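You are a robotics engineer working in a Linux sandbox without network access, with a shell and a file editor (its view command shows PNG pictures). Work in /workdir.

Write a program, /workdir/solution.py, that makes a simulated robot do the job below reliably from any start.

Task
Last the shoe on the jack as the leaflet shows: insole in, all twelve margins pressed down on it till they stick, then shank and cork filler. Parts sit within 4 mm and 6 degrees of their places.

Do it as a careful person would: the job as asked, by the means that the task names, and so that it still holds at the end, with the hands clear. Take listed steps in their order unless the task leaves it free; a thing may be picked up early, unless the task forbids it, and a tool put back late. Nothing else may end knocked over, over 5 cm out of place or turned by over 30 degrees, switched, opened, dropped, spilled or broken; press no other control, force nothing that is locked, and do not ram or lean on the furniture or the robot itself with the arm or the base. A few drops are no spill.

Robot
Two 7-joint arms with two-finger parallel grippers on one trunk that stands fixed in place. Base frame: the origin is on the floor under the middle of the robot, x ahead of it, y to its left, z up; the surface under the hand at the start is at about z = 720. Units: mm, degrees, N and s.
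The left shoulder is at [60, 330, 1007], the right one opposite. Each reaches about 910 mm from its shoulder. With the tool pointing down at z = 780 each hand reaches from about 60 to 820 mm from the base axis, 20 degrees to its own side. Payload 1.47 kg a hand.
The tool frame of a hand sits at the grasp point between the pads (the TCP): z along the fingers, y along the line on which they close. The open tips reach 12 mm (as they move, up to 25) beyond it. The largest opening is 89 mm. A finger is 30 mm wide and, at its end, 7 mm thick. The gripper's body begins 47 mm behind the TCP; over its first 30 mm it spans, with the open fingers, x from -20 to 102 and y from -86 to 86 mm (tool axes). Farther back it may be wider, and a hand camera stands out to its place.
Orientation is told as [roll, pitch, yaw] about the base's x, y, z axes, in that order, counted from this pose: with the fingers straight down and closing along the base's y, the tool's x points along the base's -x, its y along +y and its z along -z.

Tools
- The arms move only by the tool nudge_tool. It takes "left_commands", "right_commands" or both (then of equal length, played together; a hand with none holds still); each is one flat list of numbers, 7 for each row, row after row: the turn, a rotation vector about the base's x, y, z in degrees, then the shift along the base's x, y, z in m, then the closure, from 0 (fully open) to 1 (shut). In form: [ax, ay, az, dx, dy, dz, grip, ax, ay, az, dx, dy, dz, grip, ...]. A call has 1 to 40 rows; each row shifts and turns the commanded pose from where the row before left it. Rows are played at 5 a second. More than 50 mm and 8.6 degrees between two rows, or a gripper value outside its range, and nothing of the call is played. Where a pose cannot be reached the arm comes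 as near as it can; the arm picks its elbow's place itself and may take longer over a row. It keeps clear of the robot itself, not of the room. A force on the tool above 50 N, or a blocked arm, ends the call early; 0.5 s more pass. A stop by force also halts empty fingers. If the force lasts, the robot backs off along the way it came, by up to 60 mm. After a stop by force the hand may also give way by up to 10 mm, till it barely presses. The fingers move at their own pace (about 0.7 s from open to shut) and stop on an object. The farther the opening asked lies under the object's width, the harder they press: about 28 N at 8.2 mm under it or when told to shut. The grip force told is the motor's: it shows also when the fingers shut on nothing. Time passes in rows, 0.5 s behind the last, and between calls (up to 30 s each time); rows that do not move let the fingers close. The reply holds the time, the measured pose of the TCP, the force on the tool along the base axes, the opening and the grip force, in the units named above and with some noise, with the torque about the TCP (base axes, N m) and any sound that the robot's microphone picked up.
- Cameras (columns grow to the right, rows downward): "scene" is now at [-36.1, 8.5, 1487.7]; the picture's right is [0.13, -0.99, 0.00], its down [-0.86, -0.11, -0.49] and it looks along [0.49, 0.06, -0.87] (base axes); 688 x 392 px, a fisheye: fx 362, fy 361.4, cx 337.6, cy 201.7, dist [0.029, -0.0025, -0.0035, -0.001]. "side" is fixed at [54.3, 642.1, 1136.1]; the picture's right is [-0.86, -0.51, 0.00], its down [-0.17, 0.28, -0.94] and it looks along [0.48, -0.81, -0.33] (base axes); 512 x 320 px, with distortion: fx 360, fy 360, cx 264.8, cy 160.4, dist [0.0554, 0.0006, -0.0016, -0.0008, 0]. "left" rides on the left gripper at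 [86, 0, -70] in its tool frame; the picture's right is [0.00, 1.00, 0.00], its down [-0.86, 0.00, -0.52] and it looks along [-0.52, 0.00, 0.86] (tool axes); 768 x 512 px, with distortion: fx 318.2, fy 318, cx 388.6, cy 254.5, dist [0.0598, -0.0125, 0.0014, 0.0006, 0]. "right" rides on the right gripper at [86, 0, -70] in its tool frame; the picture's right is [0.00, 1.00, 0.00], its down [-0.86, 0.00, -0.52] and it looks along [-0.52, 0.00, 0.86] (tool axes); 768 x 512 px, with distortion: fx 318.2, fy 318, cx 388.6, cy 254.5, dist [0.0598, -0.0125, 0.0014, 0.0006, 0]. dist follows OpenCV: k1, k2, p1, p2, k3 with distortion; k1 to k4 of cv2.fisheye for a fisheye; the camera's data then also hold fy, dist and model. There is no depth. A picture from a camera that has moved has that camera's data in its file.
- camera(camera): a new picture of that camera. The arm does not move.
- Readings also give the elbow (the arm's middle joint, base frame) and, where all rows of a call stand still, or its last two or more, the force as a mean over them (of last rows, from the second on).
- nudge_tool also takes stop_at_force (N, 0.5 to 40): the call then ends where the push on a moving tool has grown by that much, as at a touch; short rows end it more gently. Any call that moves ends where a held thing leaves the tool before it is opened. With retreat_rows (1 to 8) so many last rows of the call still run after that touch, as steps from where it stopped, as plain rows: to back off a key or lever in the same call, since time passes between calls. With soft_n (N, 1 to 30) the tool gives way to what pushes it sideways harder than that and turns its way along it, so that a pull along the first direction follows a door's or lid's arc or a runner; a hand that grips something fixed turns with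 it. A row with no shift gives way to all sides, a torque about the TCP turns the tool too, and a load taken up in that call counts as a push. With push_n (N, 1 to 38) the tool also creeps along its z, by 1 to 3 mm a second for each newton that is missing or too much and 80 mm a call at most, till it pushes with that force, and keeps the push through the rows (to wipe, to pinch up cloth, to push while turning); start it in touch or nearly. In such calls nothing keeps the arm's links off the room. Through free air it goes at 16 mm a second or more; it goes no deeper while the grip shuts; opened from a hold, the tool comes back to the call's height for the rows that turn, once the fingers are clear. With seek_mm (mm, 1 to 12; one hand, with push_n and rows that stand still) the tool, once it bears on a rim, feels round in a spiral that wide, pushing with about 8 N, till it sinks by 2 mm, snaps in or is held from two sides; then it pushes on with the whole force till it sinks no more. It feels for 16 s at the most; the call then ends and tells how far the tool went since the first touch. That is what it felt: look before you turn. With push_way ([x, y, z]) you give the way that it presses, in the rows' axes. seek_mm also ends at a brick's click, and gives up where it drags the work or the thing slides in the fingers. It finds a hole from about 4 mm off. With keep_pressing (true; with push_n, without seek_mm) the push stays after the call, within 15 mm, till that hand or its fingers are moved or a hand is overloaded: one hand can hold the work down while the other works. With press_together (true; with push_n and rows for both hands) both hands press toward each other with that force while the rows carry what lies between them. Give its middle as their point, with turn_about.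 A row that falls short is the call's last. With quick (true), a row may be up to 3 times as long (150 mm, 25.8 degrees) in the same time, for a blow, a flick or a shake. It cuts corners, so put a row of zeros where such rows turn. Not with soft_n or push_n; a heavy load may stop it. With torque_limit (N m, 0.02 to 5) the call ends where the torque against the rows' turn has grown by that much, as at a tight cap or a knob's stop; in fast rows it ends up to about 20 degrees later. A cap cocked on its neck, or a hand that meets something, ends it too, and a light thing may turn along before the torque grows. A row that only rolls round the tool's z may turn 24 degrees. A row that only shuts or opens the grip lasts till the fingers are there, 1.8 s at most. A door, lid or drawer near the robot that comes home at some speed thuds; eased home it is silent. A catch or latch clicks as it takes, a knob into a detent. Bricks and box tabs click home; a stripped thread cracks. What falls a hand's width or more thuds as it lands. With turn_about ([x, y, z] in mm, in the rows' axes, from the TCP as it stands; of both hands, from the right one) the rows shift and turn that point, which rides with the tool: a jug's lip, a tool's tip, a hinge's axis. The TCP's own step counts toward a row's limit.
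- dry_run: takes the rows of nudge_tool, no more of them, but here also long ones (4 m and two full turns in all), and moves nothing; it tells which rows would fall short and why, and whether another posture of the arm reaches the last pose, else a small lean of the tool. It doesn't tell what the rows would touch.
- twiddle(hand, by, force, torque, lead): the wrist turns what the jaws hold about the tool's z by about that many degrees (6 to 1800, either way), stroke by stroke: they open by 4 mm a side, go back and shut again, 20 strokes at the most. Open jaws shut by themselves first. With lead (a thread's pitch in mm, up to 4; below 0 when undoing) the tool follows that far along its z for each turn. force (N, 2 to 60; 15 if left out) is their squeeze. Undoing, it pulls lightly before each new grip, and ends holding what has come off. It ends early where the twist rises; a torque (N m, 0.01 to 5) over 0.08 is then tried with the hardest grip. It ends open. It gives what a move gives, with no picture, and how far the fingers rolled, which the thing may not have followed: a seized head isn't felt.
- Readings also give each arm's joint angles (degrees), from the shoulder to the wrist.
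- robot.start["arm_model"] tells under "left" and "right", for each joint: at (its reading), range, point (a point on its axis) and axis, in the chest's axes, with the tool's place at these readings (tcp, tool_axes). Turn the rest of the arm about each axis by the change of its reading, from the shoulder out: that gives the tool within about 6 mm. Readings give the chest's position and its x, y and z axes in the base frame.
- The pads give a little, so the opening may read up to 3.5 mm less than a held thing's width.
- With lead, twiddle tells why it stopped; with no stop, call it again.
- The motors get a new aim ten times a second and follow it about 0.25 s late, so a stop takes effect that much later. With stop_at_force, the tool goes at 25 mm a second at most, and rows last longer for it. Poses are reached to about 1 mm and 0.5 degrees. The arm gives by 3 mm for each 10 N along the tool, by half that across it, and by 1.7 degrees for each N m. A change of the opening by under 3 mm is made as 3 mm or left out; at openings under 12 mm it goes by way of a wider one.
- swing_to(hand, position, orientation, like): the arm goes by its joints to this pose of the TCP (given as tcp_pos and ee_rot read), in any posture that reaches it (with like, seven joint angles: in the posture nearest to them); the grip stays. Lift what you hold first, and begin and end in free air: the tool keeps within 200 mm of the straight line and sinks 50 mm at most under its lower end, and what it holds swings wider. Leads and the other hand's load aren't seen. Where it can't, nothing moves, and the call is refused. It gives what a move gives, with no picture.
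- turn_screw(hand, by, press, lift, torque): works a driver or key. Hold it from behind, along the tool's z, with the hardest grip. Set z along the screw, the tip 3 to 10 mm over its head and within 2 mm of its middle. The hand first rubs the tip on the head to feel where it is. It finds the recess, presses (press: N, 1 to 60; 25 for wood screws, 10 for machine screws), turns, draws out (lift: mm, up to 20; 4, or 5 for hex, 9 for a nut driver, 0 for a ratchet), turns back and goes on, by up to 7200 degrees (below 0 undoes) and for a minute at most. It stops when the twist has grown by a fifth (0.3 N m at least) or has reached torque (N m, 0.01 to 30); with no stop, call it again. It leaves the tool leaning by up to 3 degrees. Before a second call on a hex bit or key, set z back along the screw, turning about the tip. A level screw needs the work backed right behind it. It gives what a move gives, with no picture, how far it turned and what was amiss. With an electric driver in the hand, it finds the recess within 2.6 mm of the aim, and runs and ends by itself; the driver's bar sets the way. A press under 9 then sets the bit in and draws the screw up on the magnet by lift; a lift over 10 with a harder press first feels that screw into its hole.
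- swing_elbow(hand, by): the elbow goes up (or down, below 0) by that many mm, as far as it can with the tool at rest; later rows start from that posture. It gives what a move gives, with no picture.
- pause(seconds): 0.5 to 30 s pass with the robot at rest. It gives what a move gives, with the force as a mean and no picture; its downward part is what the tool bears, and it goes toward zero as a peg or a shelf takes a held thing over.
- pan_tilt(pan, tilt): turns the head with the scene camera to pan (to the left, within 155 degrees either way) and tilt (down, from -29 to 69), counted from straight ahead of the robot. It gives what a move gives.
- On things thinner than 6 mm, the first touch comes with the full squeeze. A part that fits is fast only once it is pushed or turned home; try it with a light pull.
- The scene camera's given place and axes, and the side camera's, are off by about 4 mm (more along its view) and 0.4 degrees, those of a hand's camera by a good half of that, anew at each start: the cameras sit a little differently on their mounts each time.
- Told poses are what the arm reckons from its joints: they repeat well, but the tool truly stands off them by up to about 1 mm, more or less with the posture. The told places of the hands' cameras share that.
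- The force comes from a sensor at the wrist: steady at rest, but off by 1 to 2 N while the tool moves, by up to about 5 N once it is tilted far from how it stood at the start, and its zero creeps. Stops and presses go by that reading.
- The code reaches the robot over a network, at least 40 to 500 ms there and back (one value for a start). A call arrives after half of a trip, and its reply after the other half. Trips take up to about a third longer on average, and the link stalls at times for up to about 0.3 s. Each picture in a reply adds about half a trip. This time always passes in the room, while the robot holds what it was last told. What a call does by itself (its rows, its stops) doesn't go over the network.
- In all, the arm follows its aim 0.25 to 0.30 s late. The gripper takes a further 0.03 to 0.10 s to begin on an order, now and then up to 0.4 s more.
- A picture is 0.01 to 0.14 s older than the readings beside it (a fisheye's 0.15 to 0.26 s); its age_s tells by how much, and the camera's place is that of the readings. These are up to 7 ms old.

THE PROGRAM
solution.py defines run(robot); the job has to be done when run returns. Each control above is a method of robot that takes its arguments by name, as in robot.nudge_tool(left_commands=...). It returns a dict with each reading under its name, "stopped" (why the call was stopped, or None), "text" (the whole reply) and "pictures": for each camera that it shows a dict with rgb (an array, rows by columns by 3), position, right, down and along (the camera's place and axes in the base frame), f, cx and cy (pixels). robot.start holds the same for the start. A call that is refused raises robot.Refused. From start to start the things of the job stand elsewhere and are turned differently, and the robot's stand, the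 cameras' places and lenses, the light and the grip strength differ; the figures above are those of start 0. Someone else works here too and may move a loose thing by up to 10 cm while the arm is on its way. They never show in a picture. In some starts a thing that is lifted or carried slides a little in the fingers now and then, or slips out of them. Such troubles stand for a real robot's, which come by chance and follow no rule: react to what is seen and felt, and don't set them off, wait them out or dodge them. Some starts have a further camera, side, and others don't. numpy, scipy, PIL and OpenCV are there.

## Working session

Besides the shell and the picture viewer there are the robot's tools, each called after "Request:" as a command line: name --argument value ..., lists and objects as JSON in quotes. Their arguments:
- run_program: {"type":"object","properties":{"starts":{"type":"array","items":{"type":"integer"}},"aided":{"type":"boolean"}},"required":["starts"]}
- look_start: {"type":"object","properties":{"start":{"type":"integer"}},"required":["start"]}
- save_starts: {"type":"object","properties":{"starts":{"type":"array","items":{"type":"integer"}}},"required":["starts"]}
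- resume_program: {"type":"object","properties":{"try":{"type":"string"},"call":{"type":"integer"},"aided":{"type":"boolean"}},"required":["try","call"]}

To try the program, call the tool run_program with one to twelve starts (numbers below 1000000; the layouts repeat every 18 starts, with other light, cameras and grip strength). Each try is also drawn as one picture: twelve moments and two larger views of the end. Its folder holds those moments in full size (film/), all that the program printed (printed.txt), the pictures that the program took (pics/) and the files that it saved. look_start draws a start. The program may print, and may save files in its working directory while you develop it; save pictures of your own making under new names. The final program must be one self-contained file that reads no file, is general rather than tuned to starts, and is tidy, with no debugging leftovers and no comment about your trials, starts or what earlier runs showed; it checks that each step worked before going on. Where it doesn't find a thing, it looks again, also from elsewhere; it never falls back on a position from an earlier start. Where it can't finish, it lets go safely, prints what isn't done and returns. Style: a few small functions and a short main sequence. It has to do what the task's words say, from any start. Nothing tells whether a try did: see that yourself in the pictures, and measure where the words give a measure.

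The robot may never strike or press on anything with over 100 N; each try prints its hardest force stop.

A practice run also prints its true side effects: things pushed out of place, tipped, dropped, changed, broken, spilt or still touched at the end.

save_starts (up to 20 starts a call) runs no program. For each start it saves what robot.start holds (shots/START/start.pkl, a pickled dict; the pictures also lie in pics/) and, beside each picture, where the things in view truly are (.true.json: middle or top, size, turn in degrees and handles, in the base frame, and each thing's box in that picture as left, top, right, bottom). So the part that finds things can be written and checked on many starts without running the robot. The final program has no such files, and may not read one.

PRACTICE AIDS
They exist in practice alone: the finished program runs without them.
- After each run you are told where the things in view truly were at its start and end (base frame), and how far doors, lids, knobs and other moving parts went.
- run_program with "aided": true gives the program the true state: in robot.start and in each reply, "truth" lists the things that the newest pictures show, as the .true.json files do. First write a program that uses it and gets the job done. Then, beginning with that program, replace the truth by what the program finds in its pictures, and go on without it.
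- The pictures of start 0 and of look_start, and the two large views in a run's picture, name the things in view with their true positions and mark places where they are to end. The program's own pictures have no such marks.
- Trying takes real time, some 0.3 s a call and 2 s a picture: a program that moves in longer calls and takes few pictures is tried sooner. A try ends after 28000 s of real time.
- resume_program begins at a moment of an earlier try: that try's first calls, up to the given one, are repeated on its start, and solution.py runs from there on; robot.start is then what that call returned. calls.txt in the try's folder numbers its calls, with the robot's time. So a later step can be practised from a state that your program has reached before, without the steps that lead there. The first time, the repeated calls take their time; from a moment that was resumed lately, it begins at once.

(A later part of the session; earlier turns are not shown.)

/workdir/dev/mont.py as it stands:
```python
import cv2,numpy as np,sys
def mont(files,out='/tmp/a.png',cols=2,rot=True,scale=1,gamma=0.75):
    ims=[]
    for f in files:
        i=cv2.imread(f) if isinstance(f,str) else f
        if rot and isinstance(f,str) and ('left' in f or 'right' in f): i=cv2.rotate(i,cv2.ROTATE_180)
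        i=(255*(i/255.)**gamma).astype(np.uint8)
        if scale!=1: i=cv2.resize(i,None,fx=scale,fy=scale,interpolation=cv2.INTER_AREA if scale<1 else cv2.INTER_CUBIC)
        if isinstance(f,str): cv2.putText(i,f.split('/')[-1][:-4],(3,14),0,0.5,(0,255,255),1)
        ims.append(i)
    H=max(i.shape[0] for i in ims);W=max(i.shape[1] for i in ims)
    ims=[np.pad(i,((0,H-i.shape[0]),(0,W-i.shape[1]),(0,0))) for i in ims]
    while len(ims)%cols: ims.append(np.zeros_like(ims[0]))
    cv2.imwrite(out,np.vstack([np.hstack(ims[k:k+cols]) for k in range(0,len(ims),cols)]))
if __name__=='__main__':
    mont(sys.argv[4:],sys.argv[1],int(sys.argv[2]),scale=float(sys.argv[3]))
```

Request:
run_program --starts '[110025,110026,110027,110028,110029,110030,110031,110032,110033]'

```text
start 110025: the program ran to its end; ended at 398 s after 224 calls; force stops 0; side effects: none; picture: runs/065_start110025/film.png
truly, at the start (base frame, mm): riveted insole board middle [591.0, 155.0, 754.0], turned -25.0 degrees; wooden shank middle [511.0, -79.0, 752.0], turned -33.0 degrees; cork filler middle [635.0, -160.0, 752.0], turned -33.0 degrees; jack shoe inner heel corner margin middle [434.0, 56.0, 847.0], turned to 102.0 degrees (shut 0.0, open 102.0); jack shoe inner quarter margin middle [479.0, 60.0, 847.0], turned to 102.0 degrees (shut 0.0, open 102.0); jack shoe heel back margin middle [416.0, 25.0, 847.0], turned to 102.0 degrees (shut 0.0, open 102.0); jack shoe outer heel corner margin middle [434.0, -5.0, 847.0], turned to 102.0 degrees (shut 0.0, open 102.0); jack shoe outer quarter margin middle [478.0, -11.0, 846.0], turned to 102.0 degrees (shut 0.0, open 102.0); jack shoe inner waist margin middle [543.0, 58.0, 848.0], turned to 102.0 degrees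 (shut 0.0, open 102.0); jack shoe outer waist margin middle [543.0, -15.0, 847.0], turned to 102.0 degrees (shut 0.0, open 102.0); jack shoe inner ball margin middle [612.0, 72.0, 849.0], turned to 102.0 degrees (shut 0.0, open 102.0); jack shoe outer ball margin middle [614.0, -24.0, 848.0], turned to 102.0 degrees (shut 0.0, open 102.0); jack shoe inner toe margin middle [675.0, 64.0, 847.0], turned to 102.0 degrees (shut 0.0, open 102.0); insole rest middle [591.0, 156.0, 735.0], turned -25.0 degrees; filler rest middle [579.0, -123.0, 735.0], turned -33.0 degrees; jack shoe outer toe margin middle [675.0, -8.0, 847.0], turned to 102.0 degrees (shut 0.0, open 102.0)
truly, at the end (base frame, mm): riveted insole board middle [562.0, 24.0, 838.0], turned -1.0 degrees; wooden shank middle [525.0, 22.0, 839.0], turned -1.0 degrees; cork filler middle [634.0, 26.0, 839.0], turned 0.0 degrees; jack shoe inner heel corner margin middle [441.0, 43.0, 839.0], turned to 0.5 degrees (shut 0.0, open 102.0); jack shoe inner quarter margin middle [478.0, 46.0, 839.0], turned to 0.5 degrees (shut 0.0, open 102.0); jack shoe heel back margin middle [430.0, 25.0, 839.0], turned to 0.5 degrees (shut 0.0, open 102.0); jack shoe outer heel corner margin middle [441.0, 7.0, 839.0], turned to 0.6 degrees (shut 0.0, open 102.0); jack shoe inner waist margin middle [544.0, 43.0, 839.0], turned to 0.5 degrees (shut 0.0, open 102.0); jack shoe outer quarter margin middle [479.0, 2.0, 839.0], turned to 0.5 degrees (shut 0.0, open 102.0)
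truly, parts that move: jack shoe inner heel corner margin turns from 0 (shut) to 102 (open) degrees: 102 at the start, -0 to 102 on the way, 0.5 at the end; jack shoe inner quarter margin turns from 0 (shut) to 102 (open) degrees: 102 at the start, -0 to 102 on the way, 0.5 at the end; jack shoe heel back margin turns from 0 (shut) to 102 (open) degrees: 102 at the start, -0 to 102 on the way, 0.5 at the end; jack shoe outer heel corner margin turns from 0 (shut) to 102 (open) degrees: 102 at the start, -0 to 102 on the way, 0.6 at the end; jack shoe outer quarter margin turns from 0 (shut) to 102 (open) degrees: 102 at the start, -0 to 102 on the way, 0.5 at the end; jack shoe inner waist margin turns from 0 (shut) to 102 (open) degrees: 102 at the start, -0 to 106.4 on the way, 0.5 at the end; jack shoe outer waist margin turns from 0 (shut) to 102 (open) degrees: 102 at the start, -0 to 104.7 on the way, 0.5 at the end; jack shoe inner ball margin turns from 0 (shut) to 102 (open) degrees: 102 at the start, -0 to 102 on the way, 0.5 at the end

start 110026: the program ran to its end; ended at 364 s after 216 calls; force stops 0; side effects: none; picture: runs/065_start110026/film.png
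truly, at the start (base frame, mm): riveted insole board middle [437.0, 177.0, 754.0], turned 14.0 degrees; wooden shank middle [395.0, -124.0, 752.0], turned -19.0 degrees; cork filler middle [533.0, -173.0, 752.0], turned -19.0 degrees; jack shoe inner waist margin middle [443.0, 58.0, 848.0], turned to 102.0 degrees (shut 0.0, open 102.0); jack shoe inner quarter margin middle [379.0, 59.0, 847.0], turned to 102.0 degrees (shut 0.0, open 102.0); jack shoe inner ball margin middle [512.0, 72.0, 849.0], turned to 102.0 degrees (shut 0.0, open 102.0); jack shoe inner heel corner margin middle [334.0, 56.0, 847.0], turned to 102.0 degrees (shut 0.0, open 102.0); jack shoe inner toe margin middle [575.0, 64.0, 847.0], turned to 102.0 degrees (shut 0.0, open 102.0); jack shoe outer waist margin middle [443.0, -15.0, 847.0], turned to 102.0 degrees (shut 0.0, open 102.0); jack shoe heel back margin middle [316.0, 25.0, 847.0], turned to 102.0 degrees (shut 0.0, open 102.0); jack shoe outer quarter margin middle [378.0, -11.0, 846.0], turned to 102.0 degrees (shut 0.0, open 102.0); jack shoe outer heel corner margin middle [334.0, -5.0, 847.0], turned to 102.0 degrees (shut 0.0, open 102.0); jack shoe outer ball margin middle [514.0, -24.0, 848.0], turned to 102.0 degrees (shut 0.0, open 102.0); jack shoe toe tip margin middle [608.0, 28.0, 846.0], turned to 102.0 degrees (shut 0.0, open 102.0); jack shoe outer toe margin middle [575.0, -8.0, 847.0], turned to 102.0 degrees (shut 0.0, open 102.0); insole rest middle [437.0, 177.0, 735.0], turned 14.0 degrees
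truly, at the end (base frame, mm): riveted insole board middle [463.0, 25.0, 838.0], turned -1.0 degrees; wooden shank middle [426.0, 24.0, 839.0], turned -1.0 degrees; cork filler middle [535.0, 25.0, 839.0], turned 0.0 degrees; jack shoe inner heel corner margin middle [341.0, 43.0, 839.0], turned to 0.5 degrees (shut 0.0, open 102.0); jack shoe inner quarter margin middle [378.0, 46.0, 839.0], turned to 0.5 degrees (shut 0.0, open 102.0); insole rest middle [437.0, 177.0, 735.0], turned 14.0 degrees; jack shoe heel back margin middle [330.0, 25.0, 839.0], turned to 0.5 degrees (shut 0.0, open 102.0); jack shoe inner waist margin middle [444.0, 43.0, 839.0], turned to 0.5 degrees (shut 0.0, open 102.0); filler rest middle [470.0, -150.0, 735.0], turned -19.0 degrees; jack shoe outer heel corner margin middle [341.0, 7.0, 839.0], turned to 0.5 degrees (shut 0.0, open 102.0); jack shoe inner ball margin middle [515.0, 57.0, 839.0], turned to 0.5 degrees (shut 0.0, open 102.0); jack shoe outer quarter margin middle [379.0, 2.0, 839.0], turned to 0.6 degrees (shut 0.0, open 102.0); jack shoe outer waist margin middle [444.0, -2.0, 839.0], turned to 0.5 degrees (shut 0.0, open 102.0); jack shoe inner toe margin middle [570.0, 52.0, 839.0], turned to 0.6 degrees (shut 0.0, open 102.0); jack shoe outer ball margin middle [514.0, -9.0, 839.0], turned to 0.5 degrees (shut 0.0, open 102.0)
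truly, parts that move: jack shoe inner waist margin turns from 0 (shut) to 102 (open) degrees: 102 at the start, -0 to 116.2 on the way, 0.5 at the end; jack shoe inner quarter margin turns from 0 (shut) to 102 (open) degrees: 102 at the start, -0 to 102 on the way, 0.5 at the end; jack shoe inner ball margin turns from 0 (shut) to 102 (open) degrees: 102 at the start, -0 to 102 on the way, 0.5 at the end; jack shoe inner heel corner margin turns from 0 (shut) to 102 (open) degrees: 102 at the start, -0 to 102 on the way, 0.5 at the end; jack shoe inner toe margin turns from 0 (shut) to 102 (open) degrees: 102 at the start, -0 to 102 on the way, 0.6 at the end; jack shoe outer waist margin turns from 0 (shut) to 102 (open) degrees: 102 at the start, -0 to 114.6 on the way, 0.5 at the end; jack shoe heel back margin turns from 0 (shut) to 102 (open) degrees: 102 at the start, -0 to 102 on the way, 0.5 at the end; jack shoe outer quarter margin turns from 0 (shut) to 102 (open) degrees: 102 at the start, -0 to 102 on the way, 0.6 at the end

start 110027: the program ran to its end; ended at 434 s after 231 calls; force stops 0; side effects: none; picture: runs/065_start110027/film.png
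truly, at the start (base frame, mm): riveted insole board middle [348.0, 202.0, 754.0], turned -26.0 degrees; wooden shank middle [333.0, -71.0, 752.0], turned -31.0 degrees; cork filler middle [459.0, -147.0, 752.0], turned -31.0 degrees; jack shoe inner ball margin middle [462.0, 72.0, 849.0], turned to 102.0 degrees (shut 0.0, open 102.0); jack shoe inner waist margin middle [393.0, 58.0, 848.0], turned to 102.0 degrees (shut 0.0, open 102.0); jack shoe inner quarter margin middle [329.0, 59.0, 847.0], turned to 102.0 degrees (shut 0.0, open 102.0); jack shoe outer waist margin middle [393.0, -15.0, 847.0], turned to 102.0 degrees (shut 0.0, open 102.0); jack shoe inner toe margin middle [525.0, 64.0, 847.0], turned to 102.0 degrees (shut 0.0, open 102.0); jack shoe outer quarter margin middle [328.0, -11.0, 846.0], turned to 102.0 degrees (shut 0.0, open 102.0); jack shoe outer ball margin middle [464.0, -24.0, 848.0], turned to 102.0 degrees (shut 0.0, open 102.0); jack shoe outer heel corner margin middle [284.0, -5.0, 847.0], turned to 102.0 degrees (shut 0.0, open 102.0); jack shoe inner heel corner margin middle [284.0, 56.0, 847.0], turned to 102.0 degrees (shut 0.0, open 102.0); jack shoe heel back margin middle [266.0, 25.0, 847.0], turned to 102.0 degrees (shut 0.0, open 102.0); jack shoe toe tip margin middle [558.0, 28.0, 846.0], turned to 102.0 degrees (shut 0.0, open 102.0); jack shoe outer toe margin middle [525.0, -8.0, 847.0], turned to 102.0 degrees (shut 0.0, open 102.0); insole rest middle [348.0, 203.0, 735.0], turned -26.0 degrees
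truly, at the end (base frame, mm): riveted insole board middle [413.0, 25.0, 838.0], turned 0.0 degrees; wooden shank middle [376.0, 23.0, 839.0], turned 0.0 degrees; cork filler middle [484.0, 25.0, 839.0], turned 1.0 degrees; insole rest middle [349.0, 203.0, 735.0], turned -26.0 degrees; jack shoe inner quarter margin middle [328.0, 46.0, 839.0], turned to 0.5 degrees (shut 0.0, open 102.0); jack shoe inner heel corner margin middle [291.0, 43.0, 839.0], turned to 0.5 degrees (shut 0.0, open 102.0); jack shoe inner waist margin middle [394.0, 43.0, 839.0], turned to 0.5 degrees (shut 0.0, open 102.0); jack shoe inner ball margin middle [465.0, 57.0, 839.0], turned to 0.5 degrees (shut 0.0, open 102.0); jack shoe heel back margin middle [280.0, 25.0, 839.0], turned to 0.6 degrees (shut 0.0, open 102.0); filler rest middle [403.0, -119.0, 735.0], turned -31.0 degrees; jack shoe outer heel corner margin middle [291.0, 7.0, 839.0], turned to 0.5 degrees (shut 0.0, open 102.0); jack shoe outer quarter margin middle [329.0, 2.0, 839.0], turned to 0.5 degrees (shut 0.0, open 102.0); jack shoe inner toe margin middle [520.0, 52.0, 839.0], turned to 0.5 degrees (shut 0.0, open 102.0); jack shoe outer waist margin middle [394.0, -2.0, 839.0], turned to 0.5 degrees (shut 0.0, open 102.0); jack shoe outer ball margin middle [464.0, -9.0, 839.0], turned to 0.5 degrees (shut 0.0, open 102.0); lasted black shoe middle [515.0, 640.0, 786.0], turned -90.0 degrees
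truly, parts that move: jack shoe inner ball margin turns from 0 (shut) to 102 (open) degrees: 102 at the start, -0 to 102 on the way, 0.5 at the end; jack shoe inner waist margin turns from 0 (shut) to 102 (open) degrees: 102 at the start, -0 to 112.1 on the way, 0.5 at the end; jack shoe inner quarter margin turns from 0 (shut) to 102 (open) degrees: 102 at the start, -0 to 102 on the way, 0.5 at the end; jack shoe outer waist margin turns from 0 (shut) to 102 (open) degrees: 102 at the start, -0 to 117.2 on the way, 0.5 at the end; jack shoe inner toe margin turns from 0 (shut) to 102 (open) degrees: 102 at the start, -0 to 102 on the way, 0.5 at the end; jack shoe outer quarter margin turns from 0 (shut) to 102 (open) degrees: 102 at the start, -0 to 102 on the way, 0.5 at the end; jack shoe outer ball margin turns from 0 (shut) to 102 (open) degrees: 102 at the start, -0 to 102 on the way, 0.5 at the end; jack shoe outer heel corner margin turns from 0 (shut) to 102 (open) degrees: 102 at the start, -0 to 102 on the way, 0.5 at the end

start 110028: the program ran to its end; ended at 421 s after 232 calls; force stops 0; side effects: none; picture: runs/065_start110028/film.png
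truly, at the start (base frame, mm): riveted insole board middle [586.0, 17.0, 754.0], turned -38.0 degrees; wooden shank middle [361.0, -118.0, 752.0], turned -22.0 degrees; cork filler middle [497.0, -174.0, 752.0], turned -22.0 degrees; jack shoe outer ball margin middle [559.0, -168.0, 848.0], turned to 102.0 degrees (shut 0.0, open 102.0); jack shoe heel back margin middle [453.0, 6.0, 847.0], turned to 102.0 degrees (shut 0.0, open 102.0); jack shoe outer toe margin middle [613.0, -201.0, 847.0], turned to 102.0 degrees (shut 0.0, open 102.0); jack shoe outer waist margin middle [515.0, -111.0, 847.0], turned to 102.0 degrees (shut 0.0, open 102.0); jack shoe inner heel corner margin middle [488.0, 15.0, 847.0], turned to 102.0 degrees (shut 0.0, open 102.0); jack shoe outer heel corner margin middle [445.0, -28.0, 847.0], turned to 102.0 degrees (shut 0.0, open 102.0); jack shoe inner quarter margin middle [522.0, -14.0, 847.0], turned to 102.0 degrees (shut 0.0, open 102.0); jack shoe outer quarter margin middle [472.0, -63.0, 846.0], turned to 102.0 degrees (shut 0.0, open 102.0); jack shoe toe tip margin middle [662.0, -198.0, 846.0], turned to 102.0 degrees (shut 0.0, open 102.0); filler rest middle [435.0, -149.0, 735.0], turned -22.0 degrees; jack shoe inner toe margin middle [664.0, -149.0, 847.0], turned to 102.0 degrees (shut 0.0, open 102.0); jack shoe inner waist margin middle [566.0, -61.0, 848.0], turned to 102.0 degrees (shut 0.0, open 102.0); jack shoe inner ball margin middle [625.0, -99.0, 849.0], turned to 102.0 degrees (shut 0.0, open 102.0)
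truly, at the end (base frame, mm): riveted insole board middle [557.0, -98.0, 838.0], turned -45.0 degrees; wooden shank middle [529.0, -74.0, 839.0], turned -46.0 degrees; cork filler middle [608.0, -150.0, 839.0], turned -45.0 degrees; jack shoe outer ball margin middle [569.0, -158.0, 839.0], turned to 0.5 degrees (shut 0.0, open 102.0); jack shoe outer waist margin middle [525.0, -103.0, 839.0], turned to 0.5 degrees (shut 0.0, open 102.0); filler rest middle [428.0, -156.0, 735.0], turned -23.0 degrees; jack shoe outer toe margin middle [617.0, -189.0, 839.0], turned to 0.5 degrees (shut 0.0, open 102.0); jack shoe outer quarter margin middle [481.0, -55.0, 839.0], turned to 0.5 degrees (shut 0.0, open 102.0); jack shoe outer heel corner margin middle [458.0, -24.0, 839.0], turned to 0.5 degrees (shut 0.0, open 102.0); jack shoe inner waist margin middle [557.0, -72.0, 839.0], turned to 0.5 degrees (shut 0.0, open 102.0); jack shoe toe tip margin middle [653.0, -189.0, 839.0], turned to 0.5 degrees (shut 0.0, open 102.0); jack shoe heel back margin middle [463.0, -4.0, 839.0], turned to 0.5 degrees (shut 0.0, open 102.0); jack shoe inner ball margin middle [617.0, -112.0, 839.0], turned to 0.5 degrees (shut 0.0, open 102.0); jack shoe inner quarter margin middle [512.0, -22.0, 839.0], turned to 0.5 degrees (shut 0.0, open 102.0); jack shoe inner toe margin middle [652.0, -155.0, 839.0], turned to 0.5 degrees (shut 0.0, open 102.0); jack shoe inner heel corner margin middle [483.0, 2.0, 839.0], turned to 0.5 degrees (shut 0.0, open 102.0)
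truly, parts that move: jack shoe outer ball margin turns from 0 (shut) to 102 (open) degrees: 102 at the start, -0 to 102 on the way, 0.5 at the end; jack shoe heel back margin turns from 0 (shut) to 102 (open) degrees: 102 at the start, -0 to 102 on the way, 0.5 at the end; jack shoe outer toe margin turns from 0 (shut) to 102 (open) degrees: 102 at the start, -0 to 102 on the way, 0.5 at the end; jack shoe outer waist margin turns from 0 (shut) to 102 (open) degrees: 102 at the start, -0 to 102 on the way, 0.5 at the end; jack shoe inner heel corner margin turns from 0 (shut) to 102 (open) degrees: 102 at the start, -0 to 103 on the way, 0.5 at the end; jack shoe outer heel corner margin turns from 0 (shut) to 102 (open) degrees: 102 at the start, -0 to 103.9 on the way, 0.5 at the end; jack shoe inner quarter margin turns from 0 (shut) to 102 (open) degrees: 102 at the start, -0 to 102 on the way, 0.5 at the end; jack shoe outer quarter margin turns from 0 (shut) to 102 (open) degrees: 102 at the start, -0 to 102 on the way, 0.5 at the end

start 110029: the program ran to its end; ended at 396 s after 231 calls; force stops 0; side effects: none; picture: runs/065_start110029/film.png
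truly, at the start (base frame, mm): riveted insole board middle [372.0, 64.0, 754.0], turned -3.0 degrees; wooden shank middle [262.0, -201.0, 752.0], turned -6.0 degrees; cork filler middle [408.0, -217.0, 752.0], turned -6.0 degrees; jack shoe inner waist margin middle [393.0, 8.0, 848.0], turned to 102.0 degrees (shut 0.0, open 102.0); jack shoe inner quarter margin middle [329.0, 9.0, 847.0], turned to 102.0 degrees (shut 0.0, open 102.0); jack shoe inner ball margin middle [462.0, 22.0, 849.0], turned to 102.0 degrees (shut 0.0, open 102.0); jack shoe outer waist margin middle [393.0, -65.0, 847.0], turned to 102.0 degrees (shut 0.0, open 102.0); jack shoe inner heel corner margin middle [284.0, 6.0, 847.0], turned to 102.0 degrees (shut 0.0, open 102.0); jack shoe outer quarter margin middle [328.0, -61.0, 846.0], turned to 102.0 degrees (shut 0.0, open 102.0); jack shoe outer ball margin middle [464.0, -74.0, 848.0], turned to 102.0 degrees (shut 0.0, open 102.0); jack shoe heel back margin middle [266.0, -25.0, 847.0], turned to 102.0 degrees (shut 0.0, open 102.0); jack shoe inner toe margin middle [525.0, 14.0, 847.0], turned to 102.0 degrees (shut 0.0, open 102.0); jack shoe outer heel corner margin middle [284.0, -55.0, 847.0], turned to 102.0 degrees (shut 0.0, open 102.0); jack shoe outer toe margin middle [525.0, -58.0, 847.0], turned to 102.0 degrees (shut 0.0, open 102.0); jack shoe toe tip margin middle [558.0, -22.0, 846.0], turned to 102.0 degrees (shut 0.0, open 102.0); insole rest middle [372.0, 64.0, 735.0], turned -3.0 degrees
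truly, at the end (base frame, mm): riveted insole board middle [411.0, -25.0, 838.0], turned 0.0 degrees; wooden shank middle [374.0, -27.0, 839.0], turned 0.0 degrees; cork filler middle [485.0, -25.0, 839.0], turned 0.0 degrees; filler rest middle [342.0, -210.0, 735.0], turned -6.0 degrees; jack shoe outer quarter margin middle [329.0, -48.0, 839.0], turned to 0.5 degrees (shut 0.0, open 102.0); jack shoe outer waist margin middle [394.0, -52.0, 839.0], turned to 0.5 degrees (shut 0.0, open 102.0); jack shoe outer heel corner margin middle [291.0, -43.0, 839.0], turned to 0.5 degrees (shut 0.0, open 102.0); jack shoe outer ball margin middle [464.0, -59.0, 839.0], turned to 0.5 degrees (shut 0.0, open 102.0); jack shoe heel back margin middle [280.0, -25.0, 839.0], turned to 0.5 degrees (shut 0.0, open 102.0); lasted black shoe middle [515.0, 590.0, 786.0], turned -90.0 degrees; jack shoe inner heel corner margin middle [291.0, -7.0, 839.0], turned to 0.5 degrees (shut 0.0, open 102.0); jack shoe inner quarter margin middle [328.0, -4.0, 839.0], turned to 0.5 degrees (shut 0.0, open 102.0); jack shoe inner waist margin middle [394.0, -7.0, 839.0], turned to 0.5 degrees (shut 0.0, open 102.0); jack shoe outer toe margin middle [520.0, -47.0, 839.0], turned to 0.5 degrees (shut 0.0, open 102.0); jack shoe inner ball margin middle [465.0, 7.0, 839.0], turned to 0.5 degrees (shut 0.0, open 102.0); soling cradle middle [515.0, 590.0, 754.0], turned -90.0 degrees
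truly, parts that move: jack shoe inner waist margin turns from 0 (shut) to 102 (open) degrees: 102 at the start, -0 to 102 on the way, 0.5 at the end; jack shoe inner quarter margin turns from 0 (shut) to 102 (open) degrees: 102 at the start, -0 to 102 on the way, 0.5 at the end; jack shoe inner ball margin turns from 0 (shut) to 102 (open) degrees: 102 at the start, -0 to 102 on the way, 0.5 at the end; jack shoe outer waist margin turns from 0 (shut) to 102 (open) degrees: 102 at the start, -0 to 102 on the way, 0.5 at the end; jack shoe inner heel corner margin turns from 0 (shut) to 102 (open) degrees: 102 at the start, -0 to 103.2 on the way, 0.5 at the end; jack shoe outer quarter margin turns from 0 (shut) to 102 (open) degrees: 102 at the start, -0 to 102 on the way, 0.5 at the end; jack shoe outer ball margin turns from 0 (shut) to 102 (open) degrees: 102 at the start, -0 to 102 on the way, 0.5 at the end; jack shoe heel back margin turns from 0 (shut) to 102 (open) degrees: 102 at the start, -0 to 102 on the way, 0.5 at the end

start 110030: the program ran to its end; ended at 363 s after 225 calls; force stops 0; side effects: none; picture: runs/065_start110030/film.png
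truly, at the start (base frame, mm): riveted insole board middle [457.0, 43.0, 754.0], turned -7.0 degrees; wooden shank middle [365.0, -178.0, 752.0], turned -26.0 degrees; cork filler middle [497.0, -244.0, 752.0], turned -26.0 degrees; jack shoe inner quarter margin middle [379.0, -41.0, 847.0], turned to 102.0 degrees (shut 0.0, open 102.0); jack shoe inner waist margin middle [443.0, -42.0, 848.0], turned to 102.0 degrees (shut 0.0, open 102.0); jack shoe inner heel corner margin middle [334.0, -44.0, 847.0], turned to 102.0 degrees (shut 0.0, open 102.0); jack shoe heel back margin middle [316.0, -75.0, 847.0], turned to 102.0 degrees (shut 0.0, open 102.0); jack shoe inner ball margin middle [512.0, -28.0, 849.0], turned to 102.0 degrees (shut 0.0, open 102.0); jack shoe outer quarter margin middle [379.0, -111.0, 846.0], turned to 102.0 degrees (shut 0.0, open 102.0); jack shoe outer heel corner margin middle [334.0, -105.0, 847.0], turned to 102.0 degrees (shut 0.0, open 102.0); jack shoe outer waist margin middle [443.0, -115.0, 847.0], turned to 102.0 degrees (shut 0.0, open 102.0); jack shoe outer ball margin middle [514.0, -124.0, 848.0], turned to 102.0 degrees (shut 0.0, open 102.0); jack shoe inner toe margin middle [575.0, -36.0, 847.0], turned to 102.0 degrees (shut 0.0, open 102.0); jack shoe outer toe margin middle [575.0, -108.0, 847.0], turned to 102.0 degrees (shut 0.0, open 102.0); jack shoe toe tip margin middle [608.0, -72.0, 846.0], turned to 102.0 degrees (shut 0.0, open 102.0); insole rest middle [457.0, 44.0, 735.0], turned -7.0 degrees
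truly, at the end (base frame, mm): riveted insole board middle [463.0, -75.0, 838.0], turned -1.0 degrees; wooden shank middle [426.0, -77.0, 839.0], turned -1.0 degrees; cork filler middle [535.0, -75.0, 839.0], turned 0.0 degrees; jack shoe outer quarter margin middle [379.0, -98.0, 839.0], turned to 0.5 degrees (shut 0.0, open 102.0); jack shoe outer heel corner margin middle [341.0, -93.0, 839.0], turned to 0.5 degrees (shut 0.0, open 102.0); jack shoe outer waist margin middle [444.0, -102.0, 839.0], turned to 0.5 degrees (shut 0.0, open 102.0); jack shoe heel back margin middle [330.0, -75.0, 839.0], turned to 0.6 degrees (shut 0.0, open 102.0); jack shoe inner heel corner margin middle [341.0, -57.0, 839.0], turned to 0.5 degrees (shut 0.0, open 102.0); filler rest middle [437.0, -214.0, 735.0], turned -27.0 degrees; jack shoe inner quarter margin middle [378.0, -54.0, 839.0], turned to 0.5 degrees (shut 0.0, open 102.0); jack shoe outer ball margin middle [514.0, -109.0, 839.0], turned to 0.5 degrees (shut 0.0, open 102.0); jack shoe inner waist margin middle [444.0, -57.0, 839.0], turned to 0.5 degrees (shut 0.0, open 102.0); lasted black shoe middle [565.0, 540.0, 786.0], turned -90.0 degrees; jack shoe outer toe margin middle [570.0, -97.0, 839.0], turned to 0.5 degrees (shut 0.0, open 102.0); jack shoe inner ball margin middle [515.0, -43.0, 839.0], turned to 0.5 degrees (shut 0.0, open 102.0); soling cradle middle [565.0, 540.0, 754.0], turned -90.0 degrees
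truly, parts that move: jack shoe inner quarter margin turns from 0 (shut) to 102 (open) degrees: 102 at the start, -0 to 102 on the way, 0.5 at the end; jack shoe inner waist margin turns from 0 (shut) to 102 (open) degrees: 102 at the start, -0 to 107.5 on the way, 0.5 at the end; jack shoe inner heel corner margin turns from 0 (shut) to 102 (open) degrees: 102 at the start, -0 to 102 on the way, 0.5 at the end; jack shoe heel back margin turns from 0 (shut) to 102 (open) degrees: 102 at the start, -0 to 102 on the way, 0.6 at the end; jack shoe inner ball margin turns from 0 (shut) to 102 (open) degrees: 102 at the start, -0 to 102 on the way, 0.5 at the end; jack shoe outer quarter margin turns from 0 (shut) to 102 (open) degrees: 102 at the start, -0 to 102 on the way, 0.5 at the end; jack shoe outer heel corner margin turns from 0 (shut) to 102 (open) degrees: 102 at the start, -0 to 102 on the way, 0.5 at the end; jack shoe outer waist margin turns from 0 (shut) to 102 (open) degrees: 102 at the start, -0 to 107.5 on the way, 0.5 at the end

start 110031: the program ran to its end; ended at 376 s after 217 calls; force stops 0; side effects: none; picture: runs/065_start110031/film.png
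truly, at the start (base frame, mm): riveted insole board middle [417.0, 132.0, 754.0], turned 7.0 degrees; wooden shank middle [397.0, -172.0, 752.0], turned -16.0 degrees; cork filler middle [538.0, -214.0, 752.0], turned -16.0 degrees; jack shoe inner ball margin middle [512.0, -28.0, 849.0], turned to 102.0 degrees (shut 0.0, open 102.0); jack shoe inner waist margin middle [443.0, -42.0, 848.0], turned to 102.0 degrees (shut 0.0, open 102.0); jack shoe inner quarter margin middle [379.0, -41.0, 847.0], turned to 102.0 degrees (shut 0.0, open 102.0); jack shoe inner toe margin middle [575.0, -36.0, 847.0], turned to 102.0 degrees (shut 0.0, open 102.0); jack shoe inner heel corner margin middle [334.0, -44.0, 847.0], turned to 102.0 degrees (shut 0.0, open 102.0); jack shoe outer quarter margin middle [379.0, -111.0, 846.0], turned to 102.0 degrees (shut 0.0, open 102.0); jack shoe outer heel corner margin middle [334.0, -105.0, 847.0], turned to 102.0 degrees (shut 0.0, open 102.0); jack shoe outer waist margin middle [443.0, -115.0, 847.0], turned to 102.0 degrees (shut 0.0, open 102.0); jack shoe heel back margin middle [316.0, -75.0, 847.0], turned to 102.0 degrees (shut 0.0, open 102.0); jack shoe outer ball margin middle [514.0, -124.0, 848.0], turned to 102.0 degrees (shut 0.0, open 102.0); jack shoe toe tip margin middle [608.0, -72.0, 846.0], turned to 102.0 degrees (shut 0.0, open 102.0); jack shoe outer toe margin middle [575.0, -108.0, 847.0], turned to 102.0 degrees (shut 0.0, open 102.0); insole rest middle [417.0, 132.0, 735.0], turned 7.0 degrees
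truly, at the end (base frame, mm): riveted insole board middle [462.0, -74.0, 838.0], turned 0.0 degrees; wooden shank middle [426.0, -77.0, 839.0], turned 0.0 degrees; cork filler middle [535.0, -76.0, 839.0], turned 0.0 degrees; jack shoe outer quarter margin middle [379.0, -98.0, 839.0], turned to 0.5 degrees (shut 0.0, open 102.0); jack shoe outer heel corner margin middle [341.0, -93.0, 839.0], turned to 0.5 degrees (shut 0.0, open 102.0); jack shoe outer waist margin middle [444.0, -102.0, 839.0], turned to 0.5 degrees (shut 0.0, open 102.0); jack shoe heel back margin middle [330.0, -75.0, 839.0], turned to 0.5 degrees (shut 0.0, open 102.0); jack shoe inner heel corner margin middle [341.0, -57.0, 839.0], turned to 0.5 degrees (shut 0.0, open 102.0); jack shoe inner quarter margin middle [378.0, -54.0, 839.0], turned to 0.5 degrees (shut 0.0, open 102.0); jack shoe outer ball margin middle [514.0, -109.0, 839.0], turned to 0.5 degrees (shut 0.0, open 102.0); jack shoe inner waist margin middle [444.0, -57.0, 839.0], turned to 0.5 degrees (shut 0.0, open 102.0); filler rest middle [474.0, -195.0, 735.0], turned -16.0 degrees; insole rest middle [417.0, 132.0, 735.0], turned 6.0 degrees; lasted black shoe middle [565.0, 540.0, 786.0], turned -90.0 degrees; jack shoe outer toe margin middle [570.0, -97.0, 839.0], turned to 0.5 degrees (shut 0.0, open 102.0); jack shoe inner ball margin middle [515.0, -43.0, 839.0], turned to 0.5 degrees (shut 0.0, open 102.0)
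truly, parts that move: jack shoe inner ball margin turns from 0 (shut) to 102 (open) degrees: 102 at the start, -0 to 102 on the way, 0.5 at the end; jack shoe inner waist margin turns from 0 (shut) to 102 (open) degrees: 102 at the start, -0 to 118.2 on the way, 0.5 at the end; jack shoe inner quarter margin turns from 0 (shut) to 102 (open) degrees: 102 at the start, -0 to 102 on the way, 0.5 at the end; jack shoe inner toe margin turns from 0 (shut) to 102 (open) degrees: 102 at the start, -0 to 102 on the way, 0.5 at the end; jack shoe inner heel corner margin turns from 0 (shut) to 102 (open) degrees: 102 at the start, -0 to 102 on the way, 0.5 at the end; jack shoe outer quarter margin turns from 0 (shut) to 102 (open) degrees: 102 at the start, -0 to 102 on the way, 0.5 at the end; jack shoe outer heel corner margin turns from 0 (shut) to 102 (open) degrees: 102 at the start, -0 to 102 on the way, 0.5 at the end; jack shoe outer waist margin turns from 0 (shut) to 102 (open) degrees: 102 at the start, -0 to 113.4 on the way, 0.5 at the end

start 110032: the program ran to its end; ended at 424 s after 217 calls; force stops 0; side effects: none; picture: runs/065_start110032/film.png
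truly, at the start (base frame, mm): riveted insole board middle [516.0, 160.0, 754.0], turned 16.0 degrees; wooden shank middle [429.0, -146.0, 752.0], turned -24.0 degrees; cork filler middle [563.0, -206.0, 752.0], turned -24.0 degrees; jack shoe inner quarter margin middle [429.0, 9.0, 847.0], turned to 102.0 degrees (shut 0.0, open 102.0); jack shoe inner waist margin middle [493.0, 8.0, 848.0], turned to 102.0 degrees (shut 0.0, open 102.0); jack shoe inner heel corner margin middle [384.0, 6.0, 847.0], turned to 102.0 degrees (shut 0.0, open 102.0); jack shoe inner ball margin middle [562.0, 22.0, 849.0], turned to 102.0 degrees (shut 0.0, open 102.0); jack shoe heel back margin middle [366.0, -25.0, 847.0], turned to 102.0 degrees (shut 0.0, open 102.0); jack shoe outer quarter margin middle [428.0, -61.0, 846.0], turned to 102.0 degrees (shut 0.0, open 102.0); jack shoe outer heel corner margin middle [384.0, -55.0, 847.0], turned to 102.0 degrees (shut 0.0, open 102.0); jack shoe outer waist margin middle [493.0, -65.0, 847.0], turned to 102.0 degrees (shut 0.0, open 102.0); jack shoe inner toe margin middle [625.0, 14.0, 847.0], turned to 102.0 degrees (shut 0.0, open 102.0); jack shoe outer ball margin middle [564.0, -74.0, 848.0], turned to 102.0 degrees (shut 0.0, open 102.0); jack shoe outer toe margin middle [625.0, -58.0, 847.0], turned to 102.0 degrees (shut 0.0, open 102.0); jack shoe toe tip margin middle [658.0, -22.0, 846.0], turned to 102.0 degrees (shut 0.0, open 102.0); insole rest middle [516.0, 161.0, 735.0], turned 16.0 degrees
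truly, at the end (base frame, mm): riveted insole board middle [512.0, -25.0, 838.0], turned 0.0 degrees; wooden shank middle [476.0, -27.0, 839.0], turned 0.0 degrees; cork filler middle [584.0, -26.0, 839.0], turned -1.0 degrees; jack shoe outer heel corner margin middle [391.0, -43.0, 839.0], turned to 0.5 degrees (shut 0.0, open 102.0); jack shoe outer quarter margin middle [429.0, -48.0, 839.0], turned to 0.6 degrees (shut 0.0, open 102.0); jack shoe heel back margin middle [380.0, -25.0, 839.0], turned to 0.5 degrees (shut 0.0, open 102.0); jack shoe outer waist margin middle [494.0, -52.0, 839.0], turned to 0.5 degrees (shut 0.0, open 102.0); filler rest middle [502.0, -179.0, 735.0], turned -24.0 degrees; jack shoe inner heel corner margin middle [391.0, -7.0, 839.0], turned to 0.6 degrees (shut 0.0, open 102.0); jack shoe inner quarter margin middle [428.0, -4.0, 839.0], turned to 0.5 degrees (shut 0.0, open 102.0); insole rest middle [516.0, 161.0, 735.0], turned 16.0 degrees; jack shoe outer ball margin middle [564.0, -59.0, 839.0], turned to 0.5 degrees (shut 0.0, open 102.0); jack shoe inner waist margin middle [494.0, -7.0, 839.0], turned to 0.5 degrees (shut 0.0, open 102.0)
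truly, parts that move: jack shoe inner quarter margin turns from 0 (shut) to 102 (open) degrees: 102 at the start, -0 to 102 on the way, 0.5 at the end; jack shoe inner waist margin turns from 0 (shut) to 102 (open) degrees: 102 at the start, -0 to 114.1 on the way, 0.5 at the end; jack shoe inner heel corner margin turns from 0 (shut) to 102 (open) degrees: 102 at the start, -0 to 102 on the way, 0.6 at the end; jack shoe inner ball margin turns from 0 (shut) to 102 (open) degrees: 102 at the start, -0 to 102 on the way, 0.5 at the end; jack shoe heel back margin turns from 0 (shut) to 102 (open) degrees: 102 at the start, -0 to 102 on the way, 0.5 at the end; jack shoe outer quarter margin turns from 0 (shut) to 102 (open) degrees: 102 at the start, -0 to 102 on the way, 0.6 at the end; jack shoe outer heel corner margin turns from 0 (shut) to 102 (open) degrees: 102 at the start, -0 to 102 on the way, 0.5 at the end; jack shoe outer waist margin turns from 0 (shut) to 102 (open) degrees: 102 at the start, -0 to 117.6 on the way, 0.5 at the end

start 110033: the program ran to its end; ended at 373 s after 227 calls; force stops 0; side effects: none; picture: runs/065_start110033/film.png
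truly, at the start (base frame, mm): riveted insole board middle [445.0, 53.0, 754.0], turned -6.0 degrees; wooden shank middle [330.0, -318.0, 752.0], turned 14.0 degrees; cork filler middle [473.0, -283.0, 752.0], turned 14.0 degrees; jack shoe inner ball margin middle [512.0, -78.0, 849.0], turned to 102.0 degrees (shut 0.0, open 102.0); jack shoe inner toe margin middle [575.0, -86.0, 847.0], turned to 102.0 degrees (shut 0.0, open 102.0); jack shoe inner waist margin middle [443.0, -92.0, 848.0], turned to 102.0 degrees (shut 0.0, open 102.0); jack shoe toe tip margin middle [608.0, -122.0, 846.0], turned to 102.0 degrees (shut 0.0, open 102.0); jack shoe inner quarter margin middle [379.0, -91.0, 847.0], turned to 102.0 degrees (shut 0.0, open 102.0); jack shoe outer toe margin middle [575.0, -158.0, 847.0], turned to 102.0 degrees (shut 0.0, open 102.0); jack shoe outer ball margin middle [514.0, -174.0, 848.0], turned to 102.0 degrees (shut 0.0, open 102.0); jack shoe outer waist margin middle [443.0, -165.0, 847.0], turned to 102.0 degrees (shut 0.0, open 102.0); jack shoe inner heel corner margin middle [334.0, -94.0, 847.0], turned to 102.0 degrees (shut 0.0, open 102.0); jack shoe outer quarter margin middle [379.0, -161.0, 846.0], turned to 102.0 degrees (shut 0.0, open 102.0); jack shoe heel back margin middle [316.0, -125.0, 847.0], turned to 102.0 degrees (shut 0.0, open 102.0); jack shoe outer heel corner margin middle [334.0, -155.0, 847.0], turned to 102.0 degrees (shut 0.0, open 102.0); insole rest middle [445.0, 54.0, 735.0], turned -6.0 degrees
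truly, at the end (base frame, mm): riveted insole board middle [463.0, -125.0, 838.0], turned -1.0 degrees; wooden shank middle [426.0, -127.0, 839.0], turned -1.0 degrees; cork filler middle [536.0, -125.0, 839.0], turned 0.0 degrees; jack shoe outer heel corner margin middle [341.0, -143.0, 839.0], turned to 0.5 degrees (shut 0.0, open 102.0); jack shoe outer quarter margin middle [379.0, -148.0, 839.0], turned to 0.5 degrees (shut 0.0, open 102.0); jack shoe heel back margin middle [330.0, -125.0, 839.0], turned to 0.5 degrees (shut 0.0, open 102.0); jack shoe outer waist margin middle [444.0, -152.0, 839.0], turned to 0.5 degrees (shut 0.0, open 102.0); jack shoe inner heel corner margin middle [341.0, -107.0, 839.0], turned to 0.5 degrees (shut 0.0, open 102.0); jack shoe inner quarter margin middle [378.0, -104.0, 839.0], turned to 0.5 degrees (shut 0.0, open 102.0); filler rest middle [408.0, -299.0, 735.0], turned 14.0 degrees; jack shoe outer ball margin middle [514.0, -159.0, 839.0], turned to 0.5 degrees (shut 0.0, open 102.0); jack shoe inner waist margin middle [444.0, -107.0, 839.0], turned to 0.5 degrees (shut 0.0, open 102.0); lasted black shoe middle [565.0, 490.0, 786.0], turned -90.0 degrees; jack shoe outer toe margin middle [570.0, -147.0, 839.0], turned to 0.5 degrees (shut 0.0, open 102.0); jack shoe inner ball margin middle [515.0, -93.0, 839.0], turned to 0.5 degrees (shut 0.0, open 102.0); jack shoe inner toe margin middle [570.0, -98.0, 839.0], turned to 0.5 degrees (shut 0.0, open 102.0)
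truly, parts that move: jack shoe inner ball margin turns from 0 (shut) to 102 (open) degrees: 102 at the start, -0 to 102 on the way, 0.5 at the end; jack shoe inner toe margin turns from 0 (shut) to 102 (open) degrees: 102 at the start, -0 to 102 on the way, 0.5 at the end; jack shoe inner waist margin turns from 0 (shut) to 102 (open) degrees: 102 at the start, -0 to 108.8 on the way, 0.5 at the end; jack shoe toe tip margin turns from 0 (shut) to 102 (open) degrees: 102 at the start, -0 to 102 on the way, 0.5 at the end; jack shoe inner quarter margin turns from 0 (shut) to 102 (open) degrees: 102 at the start, -0 to 102 on the way, 0.5 at the end; jack shoe outer toe margin turns from 0 (shut) to 102 (open) degrees: 102 at the start, -0 to 102.1 on the way, 0.5 at the end; jack shoe outer ball margin turns from 0 (shut) to 102 (open) degrees: 102 at the start, -0 to 102 on the way, 0.5 at the end; jack shoe outer waist margin turns from 0 (shut) to 102 (open) degrees: 102 at the start, -0 to 105.4 on the way, 0.5 at the end
```

```bash
cd /workdir && ls runs/064_start110020 runs/064_start110020/film; cat runs/06[345]_*/printed.txt; cat dev/end.py
```

```text
runs/064_start110020:
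calls.txt
film
film.png
pics
printed.txt
solution.py

runs/064_start110020/film:
00_0s.png
01_20s.png
02_45s.png
03_74s.png
04_97s.png
05_125s.png
06_170s.png
07_217s.png
08_274s.png
09_330s.png
10_434s.png
11_526s.png
import glob,sys,cv2
sys.path.insert(0,'dev')
from mont import mont
ims=[]
for d in sorted(glob.glob(f'runs/{sys.argv[1]}_*')):
    P=sorted(f for f in glob.glob(d+'/pics/*.png') if 'left' in f[-10:] or 'right' in f[-10:])
    im=cv2.rotate(cv2.imread(P[-1]),cv2.ROTATE_180)[130:512,200:568].copy();cv2.putText(im,d[5:],(3,14),0,.5,(0,255,255));ims.append(im)
mont(ims,cols=3 if len(ims)<=6 else 4,scale=1)
```

```bash
cd /workdir && python3 dev/end.py 064 && cp /tmp/a.png /tmp/e64.png && python3 dev/end.py 065 && cp /tmp/a.png /tmp/e65.png; wc -c runs/06[345]_*/printed.txt | tail -1; cmp solution.py runs/065_start110033/solution.py && echo same
```

```text
0 total
same
```

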